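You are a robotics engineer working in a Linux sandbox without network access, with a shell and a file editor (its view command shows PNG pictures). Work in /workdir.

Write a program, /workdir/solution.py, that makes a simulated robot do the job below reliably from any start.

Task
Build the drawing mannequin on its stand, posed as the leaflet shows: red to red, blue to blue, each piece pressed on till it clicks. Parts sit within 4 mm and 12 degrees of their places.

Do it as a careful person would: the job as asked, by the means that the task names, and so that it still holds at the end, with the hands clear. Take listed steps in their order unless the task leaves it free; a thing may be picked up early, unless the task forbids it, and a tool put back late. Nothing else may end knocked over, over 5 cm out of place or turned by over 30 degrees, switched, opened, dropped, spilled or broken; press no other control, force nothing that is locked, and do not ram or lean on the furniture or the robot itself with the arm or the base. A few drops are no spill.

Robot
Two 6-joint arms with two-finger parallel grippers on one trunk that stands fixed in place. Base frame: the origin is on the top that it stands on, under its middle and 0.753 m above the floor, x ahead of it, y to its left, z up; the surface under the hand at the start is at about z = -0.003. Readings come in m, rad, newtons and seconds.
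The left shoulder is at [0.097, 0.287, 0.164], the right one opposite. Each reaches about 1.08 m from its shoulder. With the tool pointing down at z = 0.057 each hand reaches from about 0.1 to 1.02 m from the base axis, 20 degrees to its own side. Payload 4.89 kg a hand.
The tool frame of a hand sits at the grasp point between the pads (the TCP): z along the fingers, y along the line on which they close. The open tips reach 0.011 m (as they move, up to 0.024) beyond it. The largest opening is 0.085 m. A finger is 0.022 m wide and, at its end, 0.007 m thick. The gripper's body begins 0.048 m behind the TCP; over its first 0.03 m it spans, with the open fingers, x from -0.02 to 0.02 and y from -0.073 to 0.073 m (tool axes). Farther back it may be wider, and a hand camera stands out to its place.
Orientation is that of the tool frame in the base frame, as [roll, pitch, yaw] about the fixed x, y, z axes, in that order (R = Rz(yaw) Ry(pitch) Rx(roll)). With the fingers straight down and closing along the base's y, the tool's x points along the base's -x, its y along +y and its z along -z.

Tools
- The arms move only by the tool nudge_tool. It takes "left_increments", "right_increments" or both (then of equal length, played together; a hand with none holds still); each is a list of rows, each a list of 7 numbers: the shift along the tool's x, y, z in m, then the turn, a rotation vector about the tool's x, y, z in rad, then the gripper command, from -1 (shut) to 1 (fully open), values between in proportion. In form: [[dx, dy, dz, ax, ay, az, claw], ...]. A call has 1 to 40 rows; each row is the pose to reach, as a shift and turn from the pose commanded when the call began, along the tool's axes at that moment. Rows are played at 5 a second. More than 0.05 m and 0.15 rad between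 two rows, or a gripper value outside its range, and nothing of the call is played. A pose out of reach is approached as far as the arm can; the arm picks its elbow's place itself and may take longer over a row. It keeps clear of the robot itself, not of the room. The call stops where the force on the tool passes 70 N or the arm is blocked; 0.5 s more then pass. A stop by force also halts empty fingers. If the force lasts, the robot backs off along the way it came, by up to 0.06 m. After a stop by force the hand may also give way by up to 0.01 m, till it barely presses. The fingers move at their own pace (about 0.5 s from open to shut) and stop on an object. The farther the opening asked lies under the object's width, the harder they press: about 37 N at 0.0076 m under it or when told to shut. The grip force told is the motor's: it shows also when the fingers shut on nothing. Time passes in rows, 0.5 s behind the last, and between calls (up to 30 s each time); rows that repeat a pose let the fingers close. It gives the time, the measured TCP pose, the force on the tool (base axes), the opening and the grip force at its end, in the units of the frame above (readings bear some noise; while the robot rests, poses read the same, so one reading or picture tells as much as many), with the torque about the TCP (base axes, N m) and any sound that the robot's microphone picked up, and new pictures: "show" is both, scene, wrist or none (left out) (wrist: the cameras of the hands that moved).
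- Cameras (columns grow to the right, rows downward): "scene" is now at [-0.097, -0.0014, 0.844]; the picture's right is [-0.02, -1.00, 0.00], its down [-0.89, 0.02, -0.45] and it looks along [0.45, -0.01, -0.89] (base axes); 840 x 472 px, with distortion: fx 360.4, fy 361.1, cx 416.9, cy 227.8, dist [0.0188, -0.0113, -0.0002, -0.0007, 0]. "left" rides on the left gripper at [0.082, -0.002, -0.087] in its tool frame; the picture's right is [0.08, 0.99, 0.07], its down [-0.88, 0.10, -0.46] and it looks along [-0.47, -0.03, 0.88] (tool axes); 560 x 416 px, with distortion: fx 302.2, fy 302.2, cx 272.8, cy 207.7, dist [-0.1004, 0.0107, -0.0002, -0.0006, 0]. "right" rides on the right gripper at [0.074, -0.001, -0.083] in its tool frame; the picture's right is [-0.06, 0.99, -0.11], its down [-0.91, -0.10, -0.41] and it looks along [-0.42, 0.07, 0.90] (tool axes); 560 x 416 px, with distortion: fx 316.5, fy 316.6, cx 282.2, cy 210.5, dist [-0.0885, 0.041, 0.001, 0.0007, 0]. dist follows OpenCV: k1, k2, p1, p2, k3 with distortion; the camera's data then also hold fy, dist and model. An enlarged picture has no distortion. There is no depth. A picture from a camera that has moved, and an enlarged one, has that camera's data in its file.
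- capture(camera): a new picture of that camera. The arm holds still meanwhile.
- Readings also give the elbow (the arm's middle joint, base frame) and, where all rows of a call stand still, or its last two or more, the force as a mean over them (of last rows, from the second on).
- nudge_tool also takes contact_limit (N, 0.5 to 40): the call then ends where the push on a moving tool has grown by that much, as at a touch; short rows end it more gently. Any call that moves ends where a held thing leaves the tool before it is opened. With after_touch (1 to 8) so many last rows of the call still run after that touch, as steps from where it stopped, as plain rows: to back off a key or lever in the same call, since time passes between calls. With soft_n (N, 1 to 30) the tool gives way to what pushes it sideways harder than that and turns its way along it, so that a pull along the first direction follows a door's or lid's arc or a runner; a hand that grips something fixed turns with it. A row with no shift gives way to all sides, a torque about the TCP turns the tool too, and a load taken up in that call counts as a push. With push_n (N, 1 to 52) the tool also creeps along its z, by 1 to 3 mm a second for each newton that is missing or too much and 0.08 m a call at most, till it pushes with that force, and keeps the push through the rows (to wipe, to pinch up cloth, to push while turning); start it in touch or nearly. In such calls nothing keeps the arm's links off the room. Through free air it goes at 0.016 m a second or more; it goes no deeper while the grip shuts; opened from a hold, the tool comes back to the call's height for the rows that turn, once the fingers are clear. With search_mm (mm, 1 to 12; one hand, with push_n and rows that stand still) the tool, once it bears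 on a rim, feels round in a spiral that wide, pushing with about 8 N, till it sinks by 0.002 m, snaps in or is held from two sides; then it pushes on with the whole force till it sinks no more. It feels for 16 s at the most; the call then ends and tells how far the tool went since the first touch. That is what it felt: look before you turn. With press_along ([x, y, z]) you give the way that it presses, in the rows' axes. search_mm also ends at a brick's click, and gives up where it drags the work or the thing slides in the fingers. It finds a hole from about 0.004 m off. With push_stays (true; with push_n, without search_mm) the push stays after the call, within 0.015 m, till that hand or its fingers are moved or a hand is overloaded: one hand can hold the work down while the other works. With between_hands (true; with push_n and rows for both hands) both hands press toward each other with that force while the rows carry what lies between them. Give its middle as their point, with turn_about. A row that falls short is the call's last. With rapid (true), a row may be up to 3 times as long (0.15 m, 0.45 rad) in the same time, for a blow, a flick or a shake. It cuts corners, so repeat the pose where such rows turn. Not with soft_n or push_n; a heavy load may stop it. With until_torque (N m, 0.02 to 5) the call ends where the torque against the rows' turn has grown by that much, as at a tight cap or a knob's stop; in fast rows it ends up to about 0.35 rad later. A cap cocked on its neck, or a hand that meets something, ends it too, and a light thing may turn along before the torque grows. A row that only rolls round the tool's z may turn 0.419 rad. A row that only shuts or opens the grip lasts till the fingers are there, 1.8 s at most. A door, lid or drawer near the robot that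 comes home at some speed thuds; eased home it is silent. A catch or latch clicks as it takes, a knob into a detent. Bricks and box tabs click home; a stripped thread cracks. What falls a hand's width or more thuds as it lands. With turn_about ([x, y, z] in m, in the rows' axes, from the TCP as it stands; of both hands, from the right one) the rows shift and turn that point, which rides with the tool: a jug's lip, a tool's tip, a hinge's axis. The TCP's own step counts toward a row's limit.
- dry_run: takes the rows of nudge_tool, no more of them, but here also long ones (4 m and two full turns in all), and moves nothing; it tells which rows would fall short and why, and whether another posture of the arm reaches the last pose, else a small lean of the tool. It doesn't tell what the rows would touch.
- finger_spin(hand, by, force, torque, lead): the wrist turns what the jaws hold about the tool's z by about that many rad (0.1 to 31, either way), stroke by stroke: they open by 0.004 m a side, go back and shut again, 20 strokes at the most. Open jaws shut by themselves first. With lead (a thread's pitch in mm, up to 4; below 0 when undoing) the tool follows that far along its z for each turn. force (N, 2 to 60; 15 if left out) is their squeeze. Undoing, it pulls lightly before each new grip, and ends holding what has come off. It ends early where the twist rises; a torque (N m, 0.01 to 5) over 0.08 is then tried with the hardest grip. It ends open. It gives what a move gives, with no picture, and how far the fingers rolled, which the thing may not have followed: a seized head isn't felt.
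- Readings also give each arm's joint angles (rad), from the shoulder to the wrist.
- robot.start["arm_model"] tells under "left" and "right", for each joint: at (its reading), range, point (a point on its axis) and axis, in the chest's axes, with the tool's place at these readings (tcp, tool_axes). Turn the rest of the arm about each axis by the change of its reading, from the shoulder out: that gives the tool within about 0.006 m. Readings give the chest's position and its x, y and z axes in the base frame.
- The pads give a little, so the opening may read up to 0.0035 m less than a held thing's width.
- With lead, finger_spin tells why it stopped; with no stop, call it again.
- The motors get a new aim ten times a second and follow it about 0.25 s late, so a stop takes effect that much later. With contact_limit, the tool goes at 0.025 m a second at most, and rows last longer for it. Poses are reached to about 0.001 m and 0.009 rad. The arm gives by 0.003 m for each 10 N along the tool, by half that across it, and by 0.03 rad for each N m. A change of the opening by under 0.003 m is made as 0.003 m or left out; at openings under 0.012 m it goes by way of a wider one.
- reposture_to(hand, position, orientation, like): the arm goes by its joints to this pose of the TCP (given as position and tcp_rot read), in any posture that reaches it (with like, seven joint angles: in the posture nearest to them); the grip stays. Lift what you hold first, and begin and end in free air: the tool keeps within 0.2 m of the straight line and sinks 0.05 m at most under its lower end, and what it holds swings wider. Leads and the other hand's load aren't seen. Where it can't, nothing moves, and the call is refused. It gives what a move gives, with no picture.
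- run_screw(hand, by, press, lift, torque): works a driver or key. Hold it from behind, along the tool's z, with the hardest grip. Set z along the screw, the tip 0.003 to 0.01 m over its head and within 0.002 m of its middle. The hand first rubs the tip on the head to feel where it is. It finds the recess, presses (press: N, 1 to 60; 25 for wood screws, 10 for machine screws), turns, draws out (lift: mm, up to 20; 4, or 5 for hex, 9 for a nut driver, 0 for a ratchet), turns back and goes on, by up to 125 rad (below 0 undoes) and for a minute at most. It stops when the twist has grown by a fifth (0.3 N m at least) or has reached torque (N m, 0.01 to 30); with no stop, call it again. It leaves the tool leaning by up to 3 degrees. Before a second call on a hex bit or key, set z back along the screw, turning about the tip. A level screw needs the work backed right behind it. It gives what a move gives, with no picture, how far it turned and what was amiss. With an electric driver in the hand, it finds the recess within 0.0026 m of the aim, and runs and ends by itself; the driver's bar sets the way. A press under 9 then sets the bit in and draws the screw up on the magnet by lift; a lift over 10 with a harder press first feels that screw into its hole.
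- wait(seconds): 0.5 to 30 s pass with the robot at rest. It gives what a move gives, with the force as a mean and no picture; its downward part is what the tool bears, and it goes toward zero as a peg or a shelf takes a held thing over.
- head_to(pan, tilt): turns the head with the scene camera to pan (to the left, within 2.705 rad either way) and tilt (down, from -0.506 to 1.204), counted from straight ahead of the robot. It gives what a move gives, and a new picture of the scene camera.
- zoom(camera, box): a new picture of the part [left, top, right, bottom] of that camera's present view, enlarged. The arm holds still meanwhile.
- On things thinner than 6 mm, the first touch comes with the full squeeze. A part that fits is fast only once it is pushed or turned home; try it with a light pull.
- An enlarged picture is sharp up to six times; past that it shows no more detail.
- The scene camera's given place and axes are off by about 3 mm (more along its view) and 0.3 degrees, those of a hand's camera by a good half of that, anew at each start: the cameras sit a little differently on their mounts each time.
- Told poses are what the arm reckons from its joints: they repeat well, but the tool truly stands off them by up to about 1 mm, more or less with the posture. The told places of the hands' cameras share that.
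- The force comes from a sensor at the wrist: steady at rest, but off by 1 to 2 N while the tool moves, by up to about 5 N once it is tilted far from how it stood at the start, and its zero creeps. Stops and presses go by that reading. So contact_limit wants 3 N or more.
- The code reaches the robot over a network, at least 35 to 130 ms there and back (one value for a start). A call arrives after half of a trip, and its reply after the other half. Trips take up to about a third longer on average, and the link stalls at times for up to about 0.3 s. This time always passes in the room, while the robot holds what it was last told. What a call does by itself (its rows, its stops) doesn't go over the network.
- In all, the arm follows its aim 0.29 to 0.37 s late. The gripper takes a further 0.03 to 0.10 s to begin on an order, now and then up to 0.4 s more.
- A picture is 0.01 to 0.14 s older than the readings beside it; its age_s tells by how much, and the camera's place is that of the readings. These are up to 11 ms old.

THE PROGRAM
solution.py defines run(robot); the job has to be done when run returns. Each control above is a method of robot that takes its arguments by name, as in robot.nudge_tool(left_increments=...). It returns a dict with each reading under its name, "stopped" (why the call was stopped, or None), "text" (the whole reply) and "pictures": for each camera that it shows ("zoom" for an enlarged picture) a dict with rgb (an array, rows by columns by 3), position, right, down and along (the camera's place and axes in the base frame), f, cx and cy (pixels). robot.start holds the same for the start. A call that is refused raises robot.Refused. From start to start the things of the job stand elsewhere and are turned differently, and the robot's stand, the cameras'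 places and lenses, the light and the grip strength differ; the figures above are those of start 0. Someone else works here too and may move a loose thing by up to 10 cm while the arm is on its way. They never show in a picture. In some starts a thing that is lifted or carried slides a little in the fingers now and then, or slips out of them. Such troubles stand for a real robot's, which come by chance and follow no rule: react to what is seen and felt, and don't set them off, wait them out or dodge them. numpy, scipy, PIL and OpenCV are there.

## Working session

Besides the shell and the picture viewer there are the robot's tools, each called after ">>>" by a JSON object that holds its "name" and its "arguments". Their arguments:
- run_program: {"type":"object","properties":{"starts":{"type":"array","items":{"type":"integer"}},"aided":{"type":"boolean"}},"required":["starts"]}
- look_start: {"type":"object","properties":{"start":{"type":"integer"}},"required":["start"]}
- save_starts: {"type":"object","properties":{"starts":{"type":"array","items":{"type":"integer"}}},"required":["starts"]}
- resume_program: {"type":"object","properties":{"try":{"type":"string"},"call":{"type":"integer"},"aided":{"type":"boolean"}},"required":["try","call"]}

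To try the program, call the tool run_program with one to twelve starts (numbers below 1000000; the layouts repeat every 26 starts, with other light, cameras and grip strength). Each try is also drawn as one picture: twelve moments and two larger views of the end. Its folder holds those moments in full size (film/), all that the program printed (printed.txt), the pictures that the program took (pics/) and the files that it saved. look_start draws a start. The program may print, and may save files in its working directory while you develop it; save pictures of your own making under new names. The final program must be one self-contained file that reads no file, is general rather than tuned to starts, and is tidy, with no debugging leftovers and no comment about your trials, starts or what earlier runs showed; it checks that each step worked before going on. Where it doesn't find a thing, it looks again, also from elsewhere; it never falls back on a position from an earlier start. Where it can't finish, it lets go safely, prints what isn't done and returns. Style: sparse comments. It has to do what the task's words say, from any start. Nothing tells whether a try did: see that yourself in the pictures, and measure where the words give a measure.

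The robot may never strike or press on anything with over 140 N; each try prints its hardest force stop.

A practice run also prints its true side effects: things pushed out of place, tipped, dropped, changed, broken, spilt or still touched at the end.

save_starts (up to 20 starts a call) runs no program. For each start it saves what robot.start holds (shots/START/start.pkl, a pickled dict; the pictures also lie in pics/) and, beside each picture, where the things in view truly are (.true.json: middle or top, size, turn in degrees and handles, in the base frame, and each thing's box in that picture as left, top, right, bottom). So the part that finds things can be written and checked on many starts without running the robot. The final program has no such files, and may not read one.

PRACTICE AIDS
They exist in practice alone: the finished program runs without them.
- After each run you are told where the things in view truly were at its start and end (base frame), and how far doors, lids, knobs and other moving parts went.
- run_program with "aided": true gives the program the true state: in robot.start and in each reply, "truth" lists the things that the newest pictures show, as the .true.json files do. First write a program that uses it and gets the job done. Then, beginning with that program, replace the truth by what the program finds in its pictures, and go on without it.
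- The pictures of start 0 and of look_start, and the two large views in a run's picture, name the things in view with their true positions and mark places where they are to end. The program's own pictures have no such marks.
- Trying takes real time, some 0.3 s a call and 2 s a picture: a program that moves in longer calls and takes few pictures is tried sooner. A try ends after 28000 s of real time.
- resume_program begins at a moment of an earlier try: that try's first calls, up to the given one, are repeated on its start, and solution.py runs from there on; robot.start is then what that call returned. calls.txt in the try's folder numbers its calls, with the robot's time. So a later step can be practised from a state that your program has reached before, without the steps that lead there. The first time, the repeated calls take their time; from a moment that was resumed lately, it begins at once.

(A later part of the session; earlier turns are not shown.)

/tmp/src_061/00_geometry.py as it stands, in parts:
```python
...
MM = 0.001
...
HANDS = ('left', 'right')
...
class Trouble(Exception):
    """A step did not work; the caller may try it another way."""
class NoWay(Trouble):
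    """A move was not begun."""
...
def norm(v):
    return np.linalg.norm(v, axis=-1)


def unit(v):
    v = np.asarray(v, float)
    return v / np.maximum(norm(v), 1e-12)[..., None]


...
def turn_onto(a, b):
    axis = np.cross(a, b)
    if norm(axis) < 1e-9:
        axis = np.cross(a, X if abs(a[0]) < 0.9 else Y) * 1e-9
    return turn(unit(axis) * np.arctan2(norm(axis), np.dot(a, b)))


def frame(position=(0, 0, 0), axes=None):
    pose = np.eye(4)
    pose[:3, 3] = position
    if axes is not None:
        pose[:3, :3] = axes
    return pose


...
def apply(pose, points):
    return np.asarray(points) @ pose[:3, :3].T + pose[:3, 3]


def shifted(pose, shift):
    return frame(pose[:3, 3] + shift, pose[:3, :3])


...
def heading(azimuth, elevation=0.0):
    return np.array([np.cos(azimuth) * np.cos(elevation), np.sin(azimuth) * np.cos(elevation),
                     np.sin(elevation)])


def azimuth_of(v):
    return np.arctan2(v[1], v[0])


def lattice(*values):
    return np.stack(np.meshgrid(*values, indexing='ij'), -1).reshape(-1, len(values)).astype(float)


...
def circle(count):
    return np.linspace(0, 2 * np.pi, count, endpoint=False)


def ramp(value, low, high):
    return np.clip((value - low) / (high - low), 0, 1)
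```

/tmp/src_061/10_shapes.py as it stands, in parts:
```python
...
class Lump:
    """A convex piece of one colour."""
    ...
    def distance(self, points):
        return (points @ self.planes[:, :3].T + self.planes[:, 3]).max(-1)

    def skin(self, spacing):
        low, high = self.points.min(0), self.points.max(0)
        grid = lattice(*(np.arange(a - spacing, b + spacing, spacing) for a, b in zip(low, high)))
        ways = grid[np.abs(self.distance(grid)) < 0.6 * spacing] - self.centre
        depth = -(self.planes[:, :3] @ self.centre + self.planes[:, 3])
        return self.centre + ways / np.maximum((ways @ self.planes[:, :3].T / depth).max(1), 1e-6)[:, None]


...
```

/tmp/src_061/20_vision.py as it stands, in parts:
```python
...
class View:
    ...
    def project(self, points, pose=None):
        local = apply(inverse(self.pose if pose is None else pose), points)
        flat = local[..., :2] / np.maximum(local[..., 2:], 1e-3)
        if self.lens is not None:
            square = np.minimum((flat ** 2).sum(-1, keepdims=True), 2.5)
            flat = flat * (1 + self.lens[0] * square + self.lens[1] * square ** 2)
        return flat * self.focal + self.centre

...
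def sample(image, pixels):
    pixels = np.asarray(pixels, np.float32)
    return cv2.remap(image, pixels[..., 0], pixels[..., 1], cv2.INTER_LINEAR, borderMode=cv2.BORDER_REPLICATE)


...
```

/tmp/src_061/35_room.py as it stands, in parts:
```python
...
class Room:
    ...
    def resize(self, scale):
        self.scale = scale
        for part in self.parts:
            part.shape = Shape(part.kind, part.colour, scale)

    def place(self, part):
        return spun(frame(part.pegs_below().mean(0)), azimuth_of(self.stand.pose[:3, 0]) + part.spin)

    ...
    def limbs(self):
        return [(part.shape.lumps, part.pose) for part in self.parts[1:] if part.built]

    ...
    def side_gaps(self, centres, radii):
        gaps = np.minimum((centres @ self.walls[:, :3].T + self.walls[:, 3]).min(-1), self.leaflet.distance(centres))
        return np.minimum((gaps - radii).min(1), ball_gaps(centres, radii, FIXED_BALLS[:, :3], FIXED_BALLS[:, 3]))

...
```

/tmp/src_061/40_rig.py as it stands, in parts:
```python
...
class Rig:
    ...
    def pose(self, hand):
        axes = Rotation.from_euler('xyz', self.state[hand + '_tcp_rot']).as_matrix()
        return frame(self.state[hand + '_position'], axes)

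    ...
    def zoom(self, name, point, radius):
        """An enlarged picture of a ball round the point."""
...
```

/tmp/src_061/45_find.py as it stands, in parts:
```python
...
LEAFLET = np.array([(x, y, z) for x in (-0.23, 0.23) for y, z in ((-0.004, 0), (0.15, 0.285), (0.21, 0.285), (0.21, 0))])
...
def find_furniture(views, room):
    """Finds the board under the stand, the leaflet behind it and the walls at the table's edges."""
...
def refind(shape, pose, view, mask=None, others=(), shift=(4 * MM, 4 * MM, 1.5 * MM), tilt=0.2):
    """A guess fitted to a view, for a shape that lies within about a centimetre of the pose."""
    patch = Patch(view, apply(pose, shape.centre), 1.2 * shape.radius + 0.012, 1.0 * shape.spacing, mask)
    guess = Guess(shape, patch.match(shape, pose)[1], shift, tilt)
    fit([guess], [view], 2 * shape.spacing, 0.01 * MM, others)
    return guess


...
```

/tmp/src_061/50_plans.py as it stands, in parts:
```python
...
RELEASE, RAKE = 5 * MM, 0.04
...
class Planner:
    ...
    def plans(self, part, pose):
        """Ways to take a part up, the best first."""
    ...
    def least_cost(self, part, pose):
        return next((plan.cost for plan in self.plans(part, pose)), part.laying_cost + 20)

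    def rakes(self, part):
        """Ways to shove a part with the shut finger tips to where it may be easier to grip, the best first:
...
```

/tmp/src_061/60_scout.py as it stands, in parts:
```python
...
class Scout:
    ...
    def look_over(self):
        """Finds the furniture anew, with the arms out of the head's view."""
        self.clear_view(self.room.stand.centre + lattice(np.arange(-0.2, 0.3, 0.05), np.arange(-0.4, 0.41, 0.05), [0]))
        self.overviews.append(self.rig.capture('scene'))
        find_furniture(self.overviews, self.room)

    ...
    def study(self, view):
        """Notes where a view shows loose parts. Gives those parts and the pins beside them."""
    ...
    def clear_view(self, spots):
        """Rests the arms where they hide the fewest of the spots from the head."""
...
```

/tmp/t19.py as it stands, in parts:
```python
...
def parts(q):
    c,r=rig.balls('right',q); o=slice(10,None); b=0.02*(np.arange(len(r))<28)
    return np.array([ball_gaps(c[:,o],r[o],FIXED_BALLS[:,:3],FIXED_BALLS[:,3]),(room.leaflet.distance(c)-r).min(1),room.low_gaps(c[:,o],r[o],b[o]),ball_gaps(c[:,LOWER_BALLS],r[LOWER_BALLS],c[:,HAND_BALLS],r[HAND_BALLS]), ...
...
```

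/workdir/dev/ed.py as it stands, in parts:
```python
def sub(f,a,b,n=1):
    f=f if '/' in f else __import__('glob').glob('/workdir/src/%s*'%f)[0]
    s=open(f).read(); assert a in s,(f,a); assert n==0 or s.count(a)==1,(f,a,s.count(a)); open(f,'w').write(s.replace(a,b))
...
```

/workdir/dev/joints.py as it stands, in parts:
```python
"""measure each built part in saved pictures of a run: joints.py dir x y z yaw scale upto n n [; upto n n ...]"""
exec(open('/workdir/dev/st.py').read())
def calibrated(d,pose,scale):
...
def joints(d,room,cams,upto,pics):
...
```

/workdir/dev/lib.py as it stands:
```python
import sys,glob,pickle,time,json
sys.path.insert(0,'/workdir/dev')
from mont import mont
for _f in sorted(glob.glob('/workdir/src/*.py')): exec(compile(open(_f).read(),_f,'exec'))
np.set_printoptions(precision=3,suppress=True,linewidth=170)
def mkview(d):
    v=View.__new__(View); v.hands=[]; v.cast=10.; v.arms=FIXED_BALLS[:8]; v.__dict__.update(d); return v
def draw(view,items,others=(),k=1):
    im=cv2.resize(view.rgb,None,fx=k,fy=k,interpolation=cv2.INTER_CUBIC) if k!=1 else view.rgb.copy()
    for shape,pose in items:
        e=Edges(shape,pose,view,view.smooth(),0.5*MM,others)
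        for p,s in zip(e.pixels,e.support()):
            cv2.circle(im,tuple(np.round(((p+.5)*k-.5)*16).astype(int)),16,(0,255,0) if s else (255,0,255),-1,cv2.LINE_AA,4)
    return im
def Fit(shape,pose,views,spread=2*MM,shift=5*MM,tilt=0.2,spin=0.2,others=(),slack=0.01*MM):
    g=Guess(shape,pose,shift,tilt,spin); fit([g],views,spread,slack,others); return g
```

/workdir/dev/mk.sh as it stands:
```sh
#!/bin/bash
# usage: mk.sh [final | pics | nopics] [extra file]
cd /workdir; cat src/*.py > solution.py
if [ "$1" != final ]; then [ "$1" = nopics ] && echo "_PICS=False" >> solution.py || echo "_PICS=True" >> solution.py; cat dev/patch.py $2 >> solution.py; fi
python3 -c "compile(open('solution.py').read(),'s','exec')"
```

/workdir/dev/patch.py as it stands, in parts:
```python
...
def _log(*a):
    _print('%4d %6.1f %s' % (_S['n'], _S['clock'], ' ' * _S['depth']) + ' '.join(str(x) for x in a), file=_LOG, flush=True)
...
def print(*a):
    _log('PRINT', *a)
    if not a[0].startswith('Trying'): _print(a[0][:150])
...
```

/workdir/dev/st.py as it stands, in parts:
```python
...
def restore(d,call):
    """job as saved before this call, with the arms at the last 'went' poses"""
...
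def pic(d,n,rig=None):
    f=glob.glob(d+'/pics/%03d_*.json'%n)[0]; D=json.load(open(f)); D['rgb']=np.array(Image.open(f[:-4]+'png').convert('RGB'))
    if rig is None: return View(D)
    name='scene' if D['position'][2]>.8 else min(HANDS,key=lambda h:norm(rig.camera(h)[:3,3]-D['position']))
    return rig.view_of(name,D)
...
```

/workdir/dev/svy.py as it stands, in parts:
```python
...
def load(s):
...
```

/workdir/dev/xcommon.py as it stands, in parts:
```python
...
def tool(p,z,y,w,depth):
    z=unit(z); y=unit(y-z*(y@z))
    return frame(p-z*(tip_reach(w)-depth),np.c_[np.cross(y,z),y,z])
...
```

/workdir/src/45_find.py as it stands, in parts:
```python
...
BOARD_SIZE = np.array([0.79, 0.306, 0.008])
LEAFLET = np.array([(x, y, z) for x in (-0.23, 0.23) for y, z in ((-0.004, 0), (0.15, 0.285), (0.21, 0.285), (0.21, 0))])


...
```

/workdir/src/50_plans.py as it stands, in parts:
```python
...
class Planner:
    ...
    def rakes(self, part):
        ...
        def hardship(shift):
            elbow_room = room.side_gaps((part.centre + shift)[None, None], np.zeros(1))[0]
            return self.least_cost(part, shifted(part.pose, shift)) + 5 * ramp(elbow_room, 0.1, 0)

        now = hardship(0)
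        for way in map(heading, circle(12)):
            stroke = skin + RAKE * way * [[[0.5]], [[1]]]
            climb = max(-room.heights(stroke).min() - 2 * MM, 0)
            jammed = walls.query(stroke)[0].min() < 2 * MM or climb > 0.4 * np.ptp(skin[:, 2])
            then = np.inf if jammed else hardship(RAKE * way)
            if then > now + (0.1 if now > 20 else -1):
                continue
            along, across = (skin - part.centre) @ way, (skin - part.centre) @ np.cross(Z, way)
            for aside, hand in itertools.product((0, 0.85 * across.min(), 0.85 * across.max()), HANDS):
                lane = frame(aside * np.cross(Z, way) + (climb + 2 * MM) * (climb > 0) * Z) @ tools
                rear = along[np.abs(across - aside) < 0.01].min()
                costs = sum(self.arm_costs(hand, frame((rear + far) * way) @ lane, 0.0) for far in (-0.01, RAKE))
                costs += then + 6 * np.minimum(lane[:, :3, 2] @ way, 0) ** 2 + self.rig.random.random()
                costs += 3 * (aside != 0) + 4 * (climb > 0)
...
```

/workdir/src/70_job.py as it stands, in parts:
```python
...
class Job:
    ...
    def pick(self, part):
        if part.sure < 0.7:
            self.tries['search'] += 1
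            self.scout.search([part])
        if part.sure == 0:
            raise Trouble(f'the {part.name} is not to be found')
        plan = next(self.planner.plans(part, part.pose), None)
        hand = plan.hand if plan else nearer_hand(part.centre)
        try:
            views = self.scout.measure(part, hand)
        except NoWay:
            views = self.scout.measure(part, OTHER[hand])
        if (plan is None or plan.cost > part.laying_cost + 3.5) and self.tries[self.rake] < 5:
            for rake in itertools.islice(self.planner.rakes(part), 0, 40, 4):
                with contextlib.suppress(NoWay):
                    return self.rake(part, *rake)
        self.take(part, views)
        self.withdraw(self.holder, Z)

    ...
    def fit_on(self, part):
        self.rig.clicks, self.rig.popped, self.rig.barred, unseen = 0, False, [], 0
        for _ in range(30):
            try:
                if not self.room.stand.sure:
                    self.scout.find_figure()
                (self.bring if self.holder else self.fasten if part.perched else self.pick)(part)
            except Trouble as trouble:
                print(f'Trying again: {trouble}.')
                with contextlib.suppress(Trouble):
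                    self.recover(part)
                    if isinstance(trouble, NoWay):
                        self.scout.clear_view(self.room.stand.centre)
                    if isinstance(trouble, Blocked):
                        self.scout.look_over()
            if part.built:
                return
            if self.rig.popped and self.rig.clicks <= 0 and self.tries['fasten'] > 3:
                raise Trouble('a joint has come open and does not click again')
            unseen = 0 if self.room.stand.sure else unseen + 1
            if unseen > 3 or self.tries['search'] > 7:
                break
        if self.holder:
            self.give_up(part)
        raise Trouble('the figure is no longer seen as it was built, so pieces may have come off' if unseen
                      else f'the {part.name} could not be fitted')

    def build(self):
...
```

View /tmp/m.png

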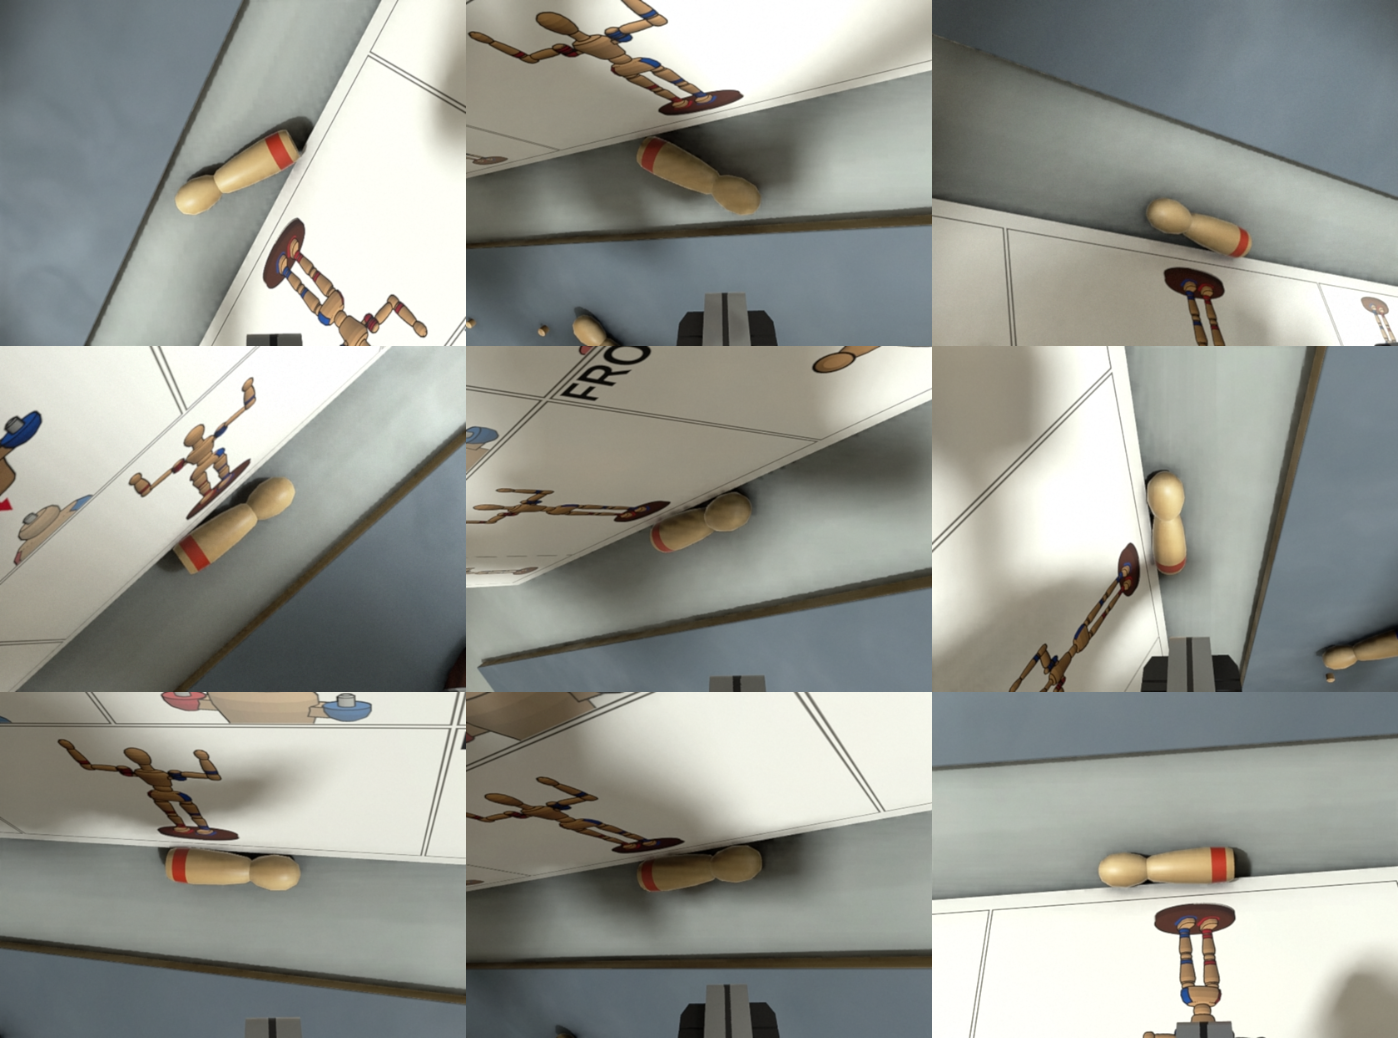

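```bash
cd /workdir && cat > /tmp/top.py <<'E'
exec(open('/workdir/dev/st.py').read())
d='runs/061_start2190'; ims=[]
for n in (867,869,880,882,885,895,897,901,994,996,1108,1146):
    v=pic(d,n); xs=np.arange(0.56,0.45,-0.0005); ys=np.arange(0.2,0.03,-0.0005)
    P=lattice(xs,ys,[-0.002]).reshape(len(xs),len(ys),3)
    im=np.ascontiguousarray(sample(v.rgb,v.project(P))[...,::-1])
    for x in (0.48,0.5,0.52,0.54): r=int((0.56-x)/0.0005); im[r,::4]=(0,255,0)
    cv2.putText(im,str(n),(2,14),0,0.5,(255,0,255),1); ims.append(im)
cv2.imwrite('/tmp/m.png',np.concatenate([np.concatenate(ims[i:i+4],1) for i in (0,4,8)]))
E
python3 /tmp/top.py; sed -n 808,846p runs/061_start2190/calls.txt | tr '\n' ';'; ls runs/061_start2190/film
```

```text
808 1588.3 s zoom;809 1593.8 s nudge_tool;810 1593.8 s zoom;811 1598.2 s nudge_tool;812 1606.8 s nudge_tool;813 1608.4 s nudge_tool;814 1609.3 s nudge_tool;815 1611.3 s nudge_tool;816 1618.8 s nudge_tool;817 1620.1 s nudge_tool;818 1625.0 s nudge_tool;819 1629.1 s nudge_tool;820 1629.2 s zoom;821 1633.5 s nudge_tool;822 1633.6 s zoom;823 1641.1 s nudge_tool;824 1643.8 s nudge_tool;825 1643.9 s zoom;826 1650.3 s nudge_tool;827 1657.2 s nudge_tool;828 1661.7 s nudge_tool;829 1662.7 s nudge_tool;830 1664.7 s nudge_tool;831 1672.2 s nudge_tool;832 1673.5 s nudge_tool;833 1678.4 s nudge_tool;834 1680.7 s nudge_tool;835 1680.7 s zoom;836 1686.1 s nudge_tool;837 1686.2 s zoom;838 1694.9 s nudge_tool;839 1697.0 s nudge_tool;840 1697.1 s zoom;841 1698.8 s wait;842 1701.6 s nudge_tool;843 1711.1 s nudge_tool;844 1719.1 s nudge_tool;845 1720.2 s nudge_tool;846 1720.3 s capture;00_0s.png
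01_95s.png
02_423s.png
03_802s.png
04_1237s.png
05_1871s.png
06_2191s.png
07_2396s.png
08_2516s.png
09_2723s.png
10_3040s.png
11_3173s.png
```

View /tmp/m.png

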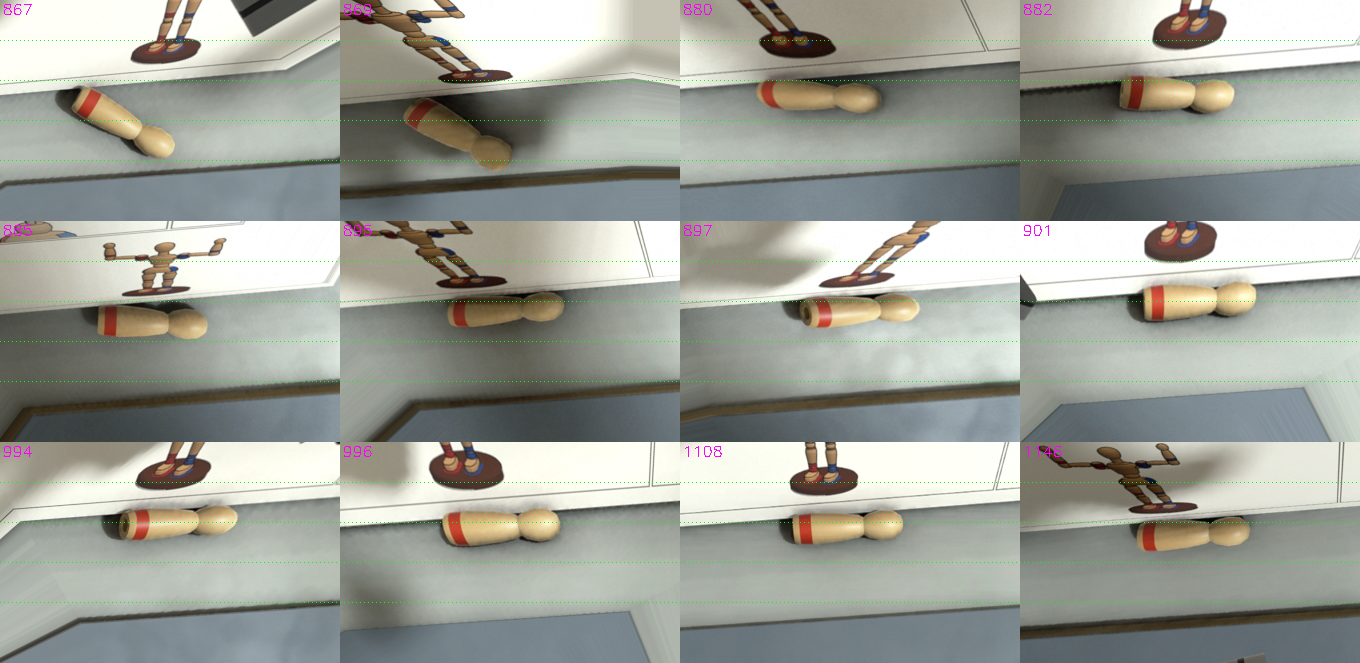

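```bash
cd /workdir && cat > /tmp/t1.py <<'E'
exec(open('/workdir/dev/st.py').read())
job=restore('runs/035_start6',842); rig,room,pl=job.rig,job.room,job.planner; part=room.parts[-2]
L=room.leaflet.points; print(L[[0,4]], room.table, room.board[:3,3], room.board_half, room.scale)
x=unit(L[4]-L[0]); LP=frame((L[0]+L[4])/2,np.c_[x,np.cross(Z,x),Z])@frame(0.004*Y); print(LP[:3,3],np.degrees(azimuth_of(x)))
KNEE=np.array([(x,y,z) for x in (-0.23,0.23) for y,z in ((0.003,0),(0.012,0.03),(0.15,0.285),(0.21,0.285),(0.21,0))])
def lying(c,az):
    ax=turn_onto(Z,heading(az)); return frame(np.array(c)-ax@part.shape.centre,ax)
start=lying([.495,.138,.0045],np.radians(240)); end=lying([.520,.096,.0045],np.radians(-85))
d='runs/061_start2190'
for name,pts,sh in (('old',LEAFLET,0),('old moved',LEAFLET,.008),('knee',KNEE,0),('knee moved',KNEE,.008)):
    room.leaflet=Lump(apply(LP@frame(sh*Y),pts))
    out=[]
    for P in (start,end):
        part.pose=P; p=next(pl.plans(part,P),None); out.append(None if p is None else ('%.2f'%p.cost,p.hand,'w %.0f'%(p.width/MM),p.tool[:3,2].round(2)))
    sc=[]
    for n in (895,897,901,994,996,1044,1080,1093,1108,1146,1165,1167):
        v=pic(d,n); v.cast=rig.cast['left']; part.pose,part.sure=None,0; job.scout.study(v); sc.append(part.sure)
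    print(name,out,np.round(sc,2))
room.leaflet=Lump(apply(LP,LEAFLET)); part.pose=start
def hardship(shift):
    e=room.side_gaps((part.centre+shift)[None,None],np.zeros(1))[0]; return pl.least_cost(part,shifted(part.pose,shift))+5*ramp(e,0.1,0)
print(hardship(0),[round(hardship(RAKE*heading(a)),1) for a in circle(12)])
for r in itertools.islice(pl.rakes(part),0,12,4): print(r[0],r[1][:3,3],r[2])
E
time python3 /tmp/t1.py
```

```text
[[ 0.499  0.314 -0.002]
 [ 0.543 -0.144 -0.002]] -0.001969409457362581 [0.327 0.052 0.006] [0.385 0.149] 0.9743611418691974
[ 0.525  0.085 -0.002] -84.49960516674409
old [('10.35', 'left', 'w 14', array([ 0.13,  0.22, -0.97])), None] [0.71 0.7  0.   0.   0.   0.81 0.81 0.78 0.   0.77 0.   0.  ]
old moved [('5.82', 'left', 'w 14', array([ 0.,  0., -1.])), ('8.70', 'left', 'w 53', array([-0., -0., -1.]))] [0.87 0.86 0.83 0.84 0.87 0.93 0.9  0.89 0.9  0.91 0.85 0.77]
knee [('9.18', 'left', 'w 13', array([ 0.,  0., -1.])), ('11.27', 'left', 'w 53', array([ 0.26,  0.02, -0.97]))] [0.85 0.85 0.8  0.81 0.85 0.92 0.9  0.89 0.88 0.9  0.83 0.75]
knee moved [('4.87', 'left', 'w 15', array([ 0.,  0., -1.])), ('8.70', 'left', 'w 53', array([-0., -0., -1.]))] [0.88 0.86 0.93 0.92 0.94 0.93 0.9  0.89 0.95 0.91 0.94 0.89]
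14.284862977907006 [np.float64(30.5), np.float64(30.5), np.float64(30.5), np.float64(12.6), np.float64(28.7), np.float64(28.0), np.float64(27.7), np.float64(27.8), np.float64(28.4), np.float64(14.4), np.float64(30.2), np.float64(30.5)]
left [0.491 0.097 0.025] [0.   0.04 0.  ]
left [0.494 0.1   0.025] [0.   0.04 0.  ]
left [0.495 0.095 0.025] [0.   0.04 0.  ]
real	0m31.184s
user	0m28.577s
sys	0m2.103s
```

```bash
cd /workdir && grep -n "class Trouble" -A14 src/00_geometry.py; cat dev/ed.py; cat > /tmp/e1.py <<'E'
exec(open('/workdir/dev/ed.py').read())
sub('45','''LEAFLET = np.array([(x, y, z) for x in (-0.23, 0.23) for y, z in ((-0.004, 0), (0.15, 0.285), (0.21, 0.285), (0.21, 0))])''',
'''LEAFLET = np.array([(x, y, z) for x in (-0.23, 0.23)
                    for y, z in ((0.002, 0), (0.012, 0.03), (0.15, 0.285), (0.21, 0.285), (0.21, 0))])''')
sub('50','''            jammed = walls.query(stroke)[0].min() < 2 * MM or climb > 0.4 * np.ptp(skin[:, 2])
''','''            jammed = walls.query(stroke)[0].min() < 2 * MM or climb > 0.4 * np.ptp(skin[:, 2])
            jammed |= room.leaflet.distance(stroke).min() < min(room.leaflet.distance(skin).min(), 5 * MM)
''')
sub('70','''                    if isinstance(trouble, NoWay):
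                        self.scout.clear_view(self.room.stand.centre)
                    if isinstance(trouble, Blocked):
                        self.scout.look_over()
''','''                    if isinstance(trouble, (NoWay, Blocked)):
                        self.scout.look_over()
''')
sub('70','''raise Trouble(f'the {part.name} is not to be found')''','''raise NoWay(f'the {part.name} is not to be found')''')
E
python3 /tmp/e1.py; cat > /tmp/t2.py <<'E'
exec(open('/workdir/dev/st.py').read())
job=restore('runs/035_start6',842); rig,room=job.rig,job.room
d='runs/061_start2190'
ns=sorted(int(f.split('/')[-1].split('_')[0]) for f in glob.glob(d+'/pics/*_scene.json')); print(ns)
for n in ns[1:14]:
    v=pic(d,n); t=time.process_time(); find_furniture([v],room); L=room.leaflet.points
    print(n,(L[0]+L[5])/2,'%.1f'%np.degrees(azimuth_of(L[5]-L[0])),room.board[:3,3],room.walls[:,3],'%.1f'%(time.process_time()-t))
E
python3 /tmp/t2.py
```

```text
23:class Trouble(Exception):
24-    """A step did not work; the caller may try it another way."""
25-
26-
27-class NoWay(Trouble):
28-    """A move was not begun."""
29-
30-
31-class Blocked(Trouble):
32-    """An arm got no farther on a way that had seemed free."""
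33-
34-
35-# ---------------------------------------------------------------- geometry
36-
37-def norm(v):
def sub(f,a,b,n=1):
    f=f if '/' in f else __import__('glob').glob('/workdir/src/%s*'%f)[0]
    s=open(f).read(); assert a in s,(f,a); assert n==0 or s.count(a)==1,(f,a,s.count(a)); open(f,'w').write(s.replace(a,b))
def between_(f,a,b,new):
    f=f if '/' in f else __import__('glob').glob('/workdir/src/%s*'%f)[0]
    s=open(f).read(); i=s.index(a); j=s.index(b,i+1) if b else len(s); open(f,'w').write(s[:i]+new+s[j:])
[0, 1, 48, 53, 70, 324, 907, 911, 915, 1000, 1004, 1008, 1172, 1176, 1180, 1262, 1266, 1270, 1345, 1349, 1353, 1446, 1450, 1454, 1543, 1547, 1551, 1637, 1641, 1645]
1 [ 0.533  0.091 -0.004] -84.8 [0.333 0.055 0.004] [0.729 0.718] 2.7
48 [ 0.533  0.091 -0.004] -84.5 [0.333 0.058 0.004] [0.729 0.718] 2.7
53 [ 0.533  0.091 -0.004] -84.5 [0.333 0.058 0.004] [0.729 0.718] 2.8
70 [ 0.533  0.091 -0.004] -84.5 [0.333 0.055 0.004] [0.729 0.718] 2.9
324 [ 0.533  0.091 -0.004] -84.5 [0.336 0.055 0.004] [0.726 0.717] 2.8
907 [ 0.539  0.088 -0.004] -85.4 [0.333 0.058 0.004] [0.729 0.718] 2.9
911 [ 0.539  0.088 -0.004] -85.3 [0.333 0.058 0.004] [0.728 0.717] 2.9
915 [ 0.539  0.088 -0.004] -85.3 [0.333 0.058 0.004] [0.728 0.717] 2.9
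1000 [ 0.539  0.088 -0.004] -85.3 [0.333 0.058 0.004] [0.728 0.718] 3.0
1004 [ 0.539  0.088 -0.004] -85.3 [0.333 0.058 0.004] [0.728 0.717] 3.1
1008 [ 0.539  0.088 -0.004] -85.3 [0.333 0.058 0.004] [0.728 0.717] 3.2
1172 [ 0.542  0.085 -0.004] -85.4 [0.333 0.058 0.004] [0.726 0.721] 3.4
1176 [ 0.542  0.085 -0.004] -85.3 [0.333 0.058 0.004] [0.728 0.717] 3.1
```

```bash
cd /workdir && cat > /tmp/mkstate2.py <<'E'
exec(open('/workdir/dev/joints.py').read())
import base64
d='runs/061_start2190'
D=pickle.load(open('runs/035_start6/state_842.pkl','rb'))
room,cams=calibrated(d,D['parts'][0]['pose'],D['room']['scale']); print(room.stand.pose,room.scale)
L=D['leaflet']; x=unit(L[4]-L[0]); LP=frame((L[0]+L[4])/2,np.c_[x,np.cross(Z,x),Z])@frame(0.004*Y)
S=dict(room={k:D['room'][k] for k in ('table','walls','board','board_half')},leaflet=apply(LP,LEAFLET),scale=room.scale,pose=room.stand.pose,cams=cams,cast=D['rig']['cast'],loose=[p['pose'] for p in D['parts'][-2:]])
open('dev/r2190.py','w').write('''
import base64 as _b
_D = _pickle.loads(_b.b64decode(%r))
def _run(robot):
    robot.start.setdefault('pictures', {}); job = Job(robot); rig, room = job.rig, job.room
    room.__dict__.update(_D['room']); room.resize(_D['scale']); room.leaflet = Lump(_D['leaflet']); rig.cast.update(_D['cast'])
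    for h in HANDS: rig.correction[h], rig.stretch[h] = _D['cams'][h]
    room.stand.pose, room.stand.sure = _D['pose'], 1.0
    for p in room.parts[1:14]: p.pose = room.place(p); p.built = True; p.sure = 1.0
    room.parts[-1].pose, room.parts[-1].sure = _D['loose'][1], 0.9
    close = rig.zoom('scene', room.stand.centre, 0.09)
    seen = refind(room.stand.shape, room.stand.pose, close, others=room.limbs(), tilt=0.003)
    _log('scene', seen.support, room.stand.centre - seen.centre)
    if norm(room.stand.centre - seen.centre) < 0.015: rig.correction['scene'] = frame((room.stand.centre - seen.centre) @ close.pose[:3, :3])
    job.scout.set_up = lambda: None
    print(str(job.build()))
'''%base64.b64encode(pickle.dumps(S)))
E
python3 /tmp/mkstate2.py && dev/mk.sh pics dev/r2190.py
```

```text
Traceback (most recent call last):
  File "/tmp/mkstate2.py", line 4, in <module>
    D=pickle.load(open('runs/035_start6/state_842.pkl','rb'))
                  ~~~~^^^^^^^^^^^^^^^^^^^^^^^^^^^^^^^^^^^^^^
FileNotFoundError: [Errno 2] No such file or directory: 'runs/035_start6/state_842.pkl'
```

```bash
cd /workdir && ls runs/035_start6/state_*; f=$(ls runs/035_start6/state_* | sed 's/.*state_//; s/.pkl//' | sort -n | awk '$1<=842' | tail -1); echo $f; grep -n "=====" runs/035_start6/log.txt | tail -4; sed -i "s/state_842/state_$f/" /tmp/mkstate2.py; python3 /tmp/mkstate2.py && dev/mk.sh pics dev/r2190.py; sed -n 1595,1629p runs/035_start6/log.txt | cut -c1-190
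```

```text
runs/035_start6/state_157.pkl
runs/035_start6/state_235.pkl
runs/035_start6/state_269.pkl
runs/035_start6/state_338.pkl
runs/035_start6/state_395.pkl
runs/035_start6/state_434.pkl
runs/035_start6/state_480.pkl
runs/035_start6/state_54.pkl
runs/035_start6/state_550.pkl
runs/035_start6/state_607.pkl
runs/035_start6/state_660.pkl
runs/035_start6/state_693.pkl
runs/035_start6/state_744.pkl
runs/035_start6/state_832.pkl
runs/035_start6/state_927.pkl
832
1290: 693 1248.5 ===== red arm
1382: 744 1340.3 ===== blue arm
1619: 832 1535.5 ===== red forearm
1795: 927 1750.9 ===== blue forearm
scale 0.9721743498269166 [340.644  53.026  24.007] 2.516001867593048 14
[[ 0.072  0.997  0.     0.341]
 [-0.997  0.072  0.     0.053]
 [ 0.     0.     1.     0.024]
 [ 0.     0.     0.     1.   ]] 0.9721743498269166
 830 1525.7        arm sup 16/113 39/174 gone [3.7 0.1 1.8] [-9.1 -2.9 -0.4] [355.0 23.8 201.3] z[-0.372 -0.067 0.926] x[0.10 -0.99 -0.03]
 830 1525.7   fit 304_inspect_arm.jpg shifts [0.4 -0.2 0.4 -0.3 0.3 -0.5]
 830 1525.7        arm sup 22/104 62/190 gone [1.1 1.5 -1.3] [0.1 -0.7 -0.0] [352.0 26.4 201.6] z[-0.184 -0.351 0.918] x[0.10 -0.94 -0.34]
 830 1525.7   fit 305_inspect_arm.jpg shifts [0.4 -0.3 0.5 -0.5 0.4 -0.5]
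 830 1525.7        arm sup 23/104 52/184 gone [-0.2 1.4 -0.1] [-2.5 -7.2 -1.0] [351.3 26.2 201.6] z[-0.098 -0.347 0.933] x[0.09 -0.94 -0.34]
 830 1525.7   fit 306_inspect_arm.jpg shifts [0.2 -0.1 0.2 -0.1 0.1 -0.1]
 830 1525.7        arm sup 27/103 37/182 gone [1.2 0.1 1.1] [-2.2 -2.6 6.7] [349.5 24.4 202.8] z[0.208 -0.262 0.942] x[0.15 -0.94 -0.30]
 830 1525.7   fit 307_inspect_arm.jpg shifts [0.1 0.2 -0.1 -0.0 -0.1 0.2]
 830 1525.7        arm sup 100/110 160/167 gone [1.4 1.7 1.7] [-8.2 -20.0 12.4] [350.4 24.3 199.6] z[0.027 0.009 1.000] x[0.28 -0.96 0.00]
 830 1525.7   fit 308_inspect_arm.jpg shifts [0.2 -0.0 -0.1 -0.1 0.0 -0.1]
 830 1525.7        arm sup 58/112 137/178 gone [1.1 0.1 -2.1] [0.8 -5.8 12.0] [348.7 23.7 200.3] z[0.281 0.083 0.956] x[0.27 -0.96 0.00]
 830 1525.7   fit 309_inspect_arm.jpg shifts [0.1 0.2 -0.2 -0.0 -0.3 -0.2]
 830 1525.7        arm sup 60/115 132/178 gone [0.9 -1.9 -5.8] [10.7 0.3 9.8] [348.5 24.0 200.4] z[0.301 0.096 0.949] x[0.27 -0.96 0.01]
 830 1525.7   fit 310_inspect_arm.jpg shifts [-0.4 0.0 -0.2 0.3 -0.1 0.1]
 830 1525.7        arm sup 31/127 60/179 gone [-0.3 -1.2 -1.1] [-6.6 2.8 -1.0] [349.9 21.8 200.2] z[0.223 0.449 0.865] x[0.10 -0.89 0.44]
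 830 1525.7   fit 311_inspect_arm.jpg shifts [-0.0 0.1 -0.1 0.0 -0.1 0.0]
 830 1525.7        arm sup 29/128 51/179 gone [0.2 0.3 -0.6] [-0.4 -1.0 2.3] [350.7 25.0 202.0] z[-0.057 0.394 0.917] x[0.09 -0.91 0.40]
 830 1525.7   fit 312_inspect_arm.jpg shifts [0.6 0.1 0.2 -0.2 -0.4 -0.7]
 830 1525.7        arm sup 26/125 129/178 gone [4.8 -3.7 -6.6] [11.9 1.5 4.9] [353.7 24.3 199.8] z[-0.210 0.109 0.972] x[0.12 -0.98 0.13]
 830 1525.7   fit 313_inspect_arm.jpg shifts [0.5 0.1 0.2 -0.1 -0.2 -0.5]
 830 1525.7        arm sup 30/119 130/170 gone [6.1 -1.6 -4.4] [5.2 2.9 6.4] [354.1 24.6 200.0] z[-0.314 0.050 0.948] x[0.15 -0.98 0.10]
 830 1525.7 PRINT DROPPING belief [340.7 53.0 22.0] z[0.000 0.000 1.000] x[0.07 -1.00 0.00]
 831 1532.3   went left 2 [526.4 162.4 545.4] z[0.758 -0.190 -0.624] x[-0.64 -0.01 -0.77]
 832 1535.5   went right 2 [273.3 158.4 522.8] z[0.425 0.656 -0.624] x[-0.28 -0.56 -0.78]
 832 1535.5 ===== red forearm
 832 1535.5 find_figure cpu 192
 833 1536.9    went left 2 [526.4 162.4 545.1] z[0.758 -0.195 -0.623] x[-0.64 -0.02 -0.77]
 834 1538.6    went right 2 [225.9 85.4 545.1] z[0.421 0.661 -0.621] x[-0.29 -0.55 -0.78]
 836 1544.2    went left 8 [278.5 129.7 191.0] z[0.430 -0.366 -0.825] x[-0.63 0.53 -0.56]
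 838 1548.3    went right 8 [247.3 2.5 180.2] z[0.427 0.239 -0.872] x[-0.72 -0.49 -0.49]
 841 1558.2    went left 10 [368.4 131.6 135.5] z[-0.156 -0.737 -0.657] x[0.10 0.65 -0.75]
 842 1558.2  follow_figure cpu 194
 842 1558.2   fit 314_follow_figure_stand.jpg shifts [-0.4 -0.2 -0.4 0.6 0.5 -0.0 -0.2 -0.3 0.5]
 842 1558.2        stand sup 515/543 491/518 414/443 gone [-0.4 -2.2 0.8] [-0.1 0.0 -2.7] [340.6 52.6 22.8] z[0.000 0.002 1.000] x[0.07 -1.00 0.00]
 842 1558.2 pick red forearm cpu 198
```

>>> {"name": "resume_program", "arguments": {"try": "061_start2190", "call": 845, "aided": true}}

```text
start 2190: the program ran to its end; ended at 2132 s after 196 calls; force stops 0; side effects: none; picture: runs/062_start2190/film.png
truly, at the start (base frame, m): red-ringed foot middle [0.137, 0.233, 0.006], turned 26.0 degrees; blue-ringed foot middle [0.227, -0.133, 0.015], turned -160.0 degrees; red-ringed shin middle [0.392, 0.382, 0.014], turned 7.0 degrees; blue-ringed shin middle [0.216, -0.277, 0.014], turned -45.0 degrees; red-ringed thigh middle [0.269, 0.374, 0.016], turned -170.0 degrees; blue-ringed thigh middle [0.183, 0.322, 0.016], turned -10.0 degrees; hip block middle [0.268, 0.198, 0.022], turned 60.0 degrees; waist ball middle [0.202, -0.024, 0.017], turned 168.0 degrees; chest block middle [0.457, -0.311, 0.019], turned 43.0 degrees; neck piece middle [0.445, 0.292, 0.012], turned 143.0 degrees; wooden head middle [0.359, 0.381, 0.017], turned -86.0 degrees; red-ringed arm middle [0.452, -0.096, 0.013], turned -69.0 degrees; blue-ringed arm middle [0.293, -0.304, 0.013], turned 50.0 degrees; red-ringed forearm middle [0.495, 0.138, 0.004], turned 150.0 degrees; blue-ringed forearm middle [0.399, 0.213, 0.013], turned 130.0 degrees; mannequin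 leaflet middle [0.616, 0.091, 0.13], turned -85.0 degrees
truly, at the end (base frame, m): red-ringed foot middle [0.328, 0.068, 0.036], turned -86.0 degrees; blue-ringed foot middle [0.331, 0.036, 0.036], turned -87.0 degrees; red-ringed shin middle [0.34, 0.069, 0.066], turned -26.0 degrees; blue-ringed shin middle [0.342, 0.036, 0.066], turned -16.0 degrees; red-ringed thigh middle [0.339, 0.069, 0.112], turned -24.0 degrees; blue-ringed thigh middle [0.342, 0.036, 0.112], turned 4.0 degrees; hip block middle [0.341, 0.053, 0.147], turned -86.0 degrees; waist ball middle [0.341, 0.053, 0.167], turned -75.0 degrees; chest block middle [0.341, 0.052, 0.195], turned -87.0 degrees; neck piece middle [0.341, 0.052, 0.222], turned 85.0 degrees; wooden head middle [0.34, 0.052, 0.243], turned -1.0 degrees; red-ringed arm middle [0.338, 0.103, 0.21], turned -87.0 degrees; blue-ringed arm middle [0.343, 0.002, 0.21], turned -86.0 degrees; red-ringed forearm middle [0.337, 0.124, 0.241], turned 129.0 degrees; blue-ringed forearm middle [0.345, -0.02, 0.24], turned -101.0 degrees; mannequin leaflet middle [0.621, 0.09, 0.13], turned -85.0 degrees
[]
built 15 cpu 82
```

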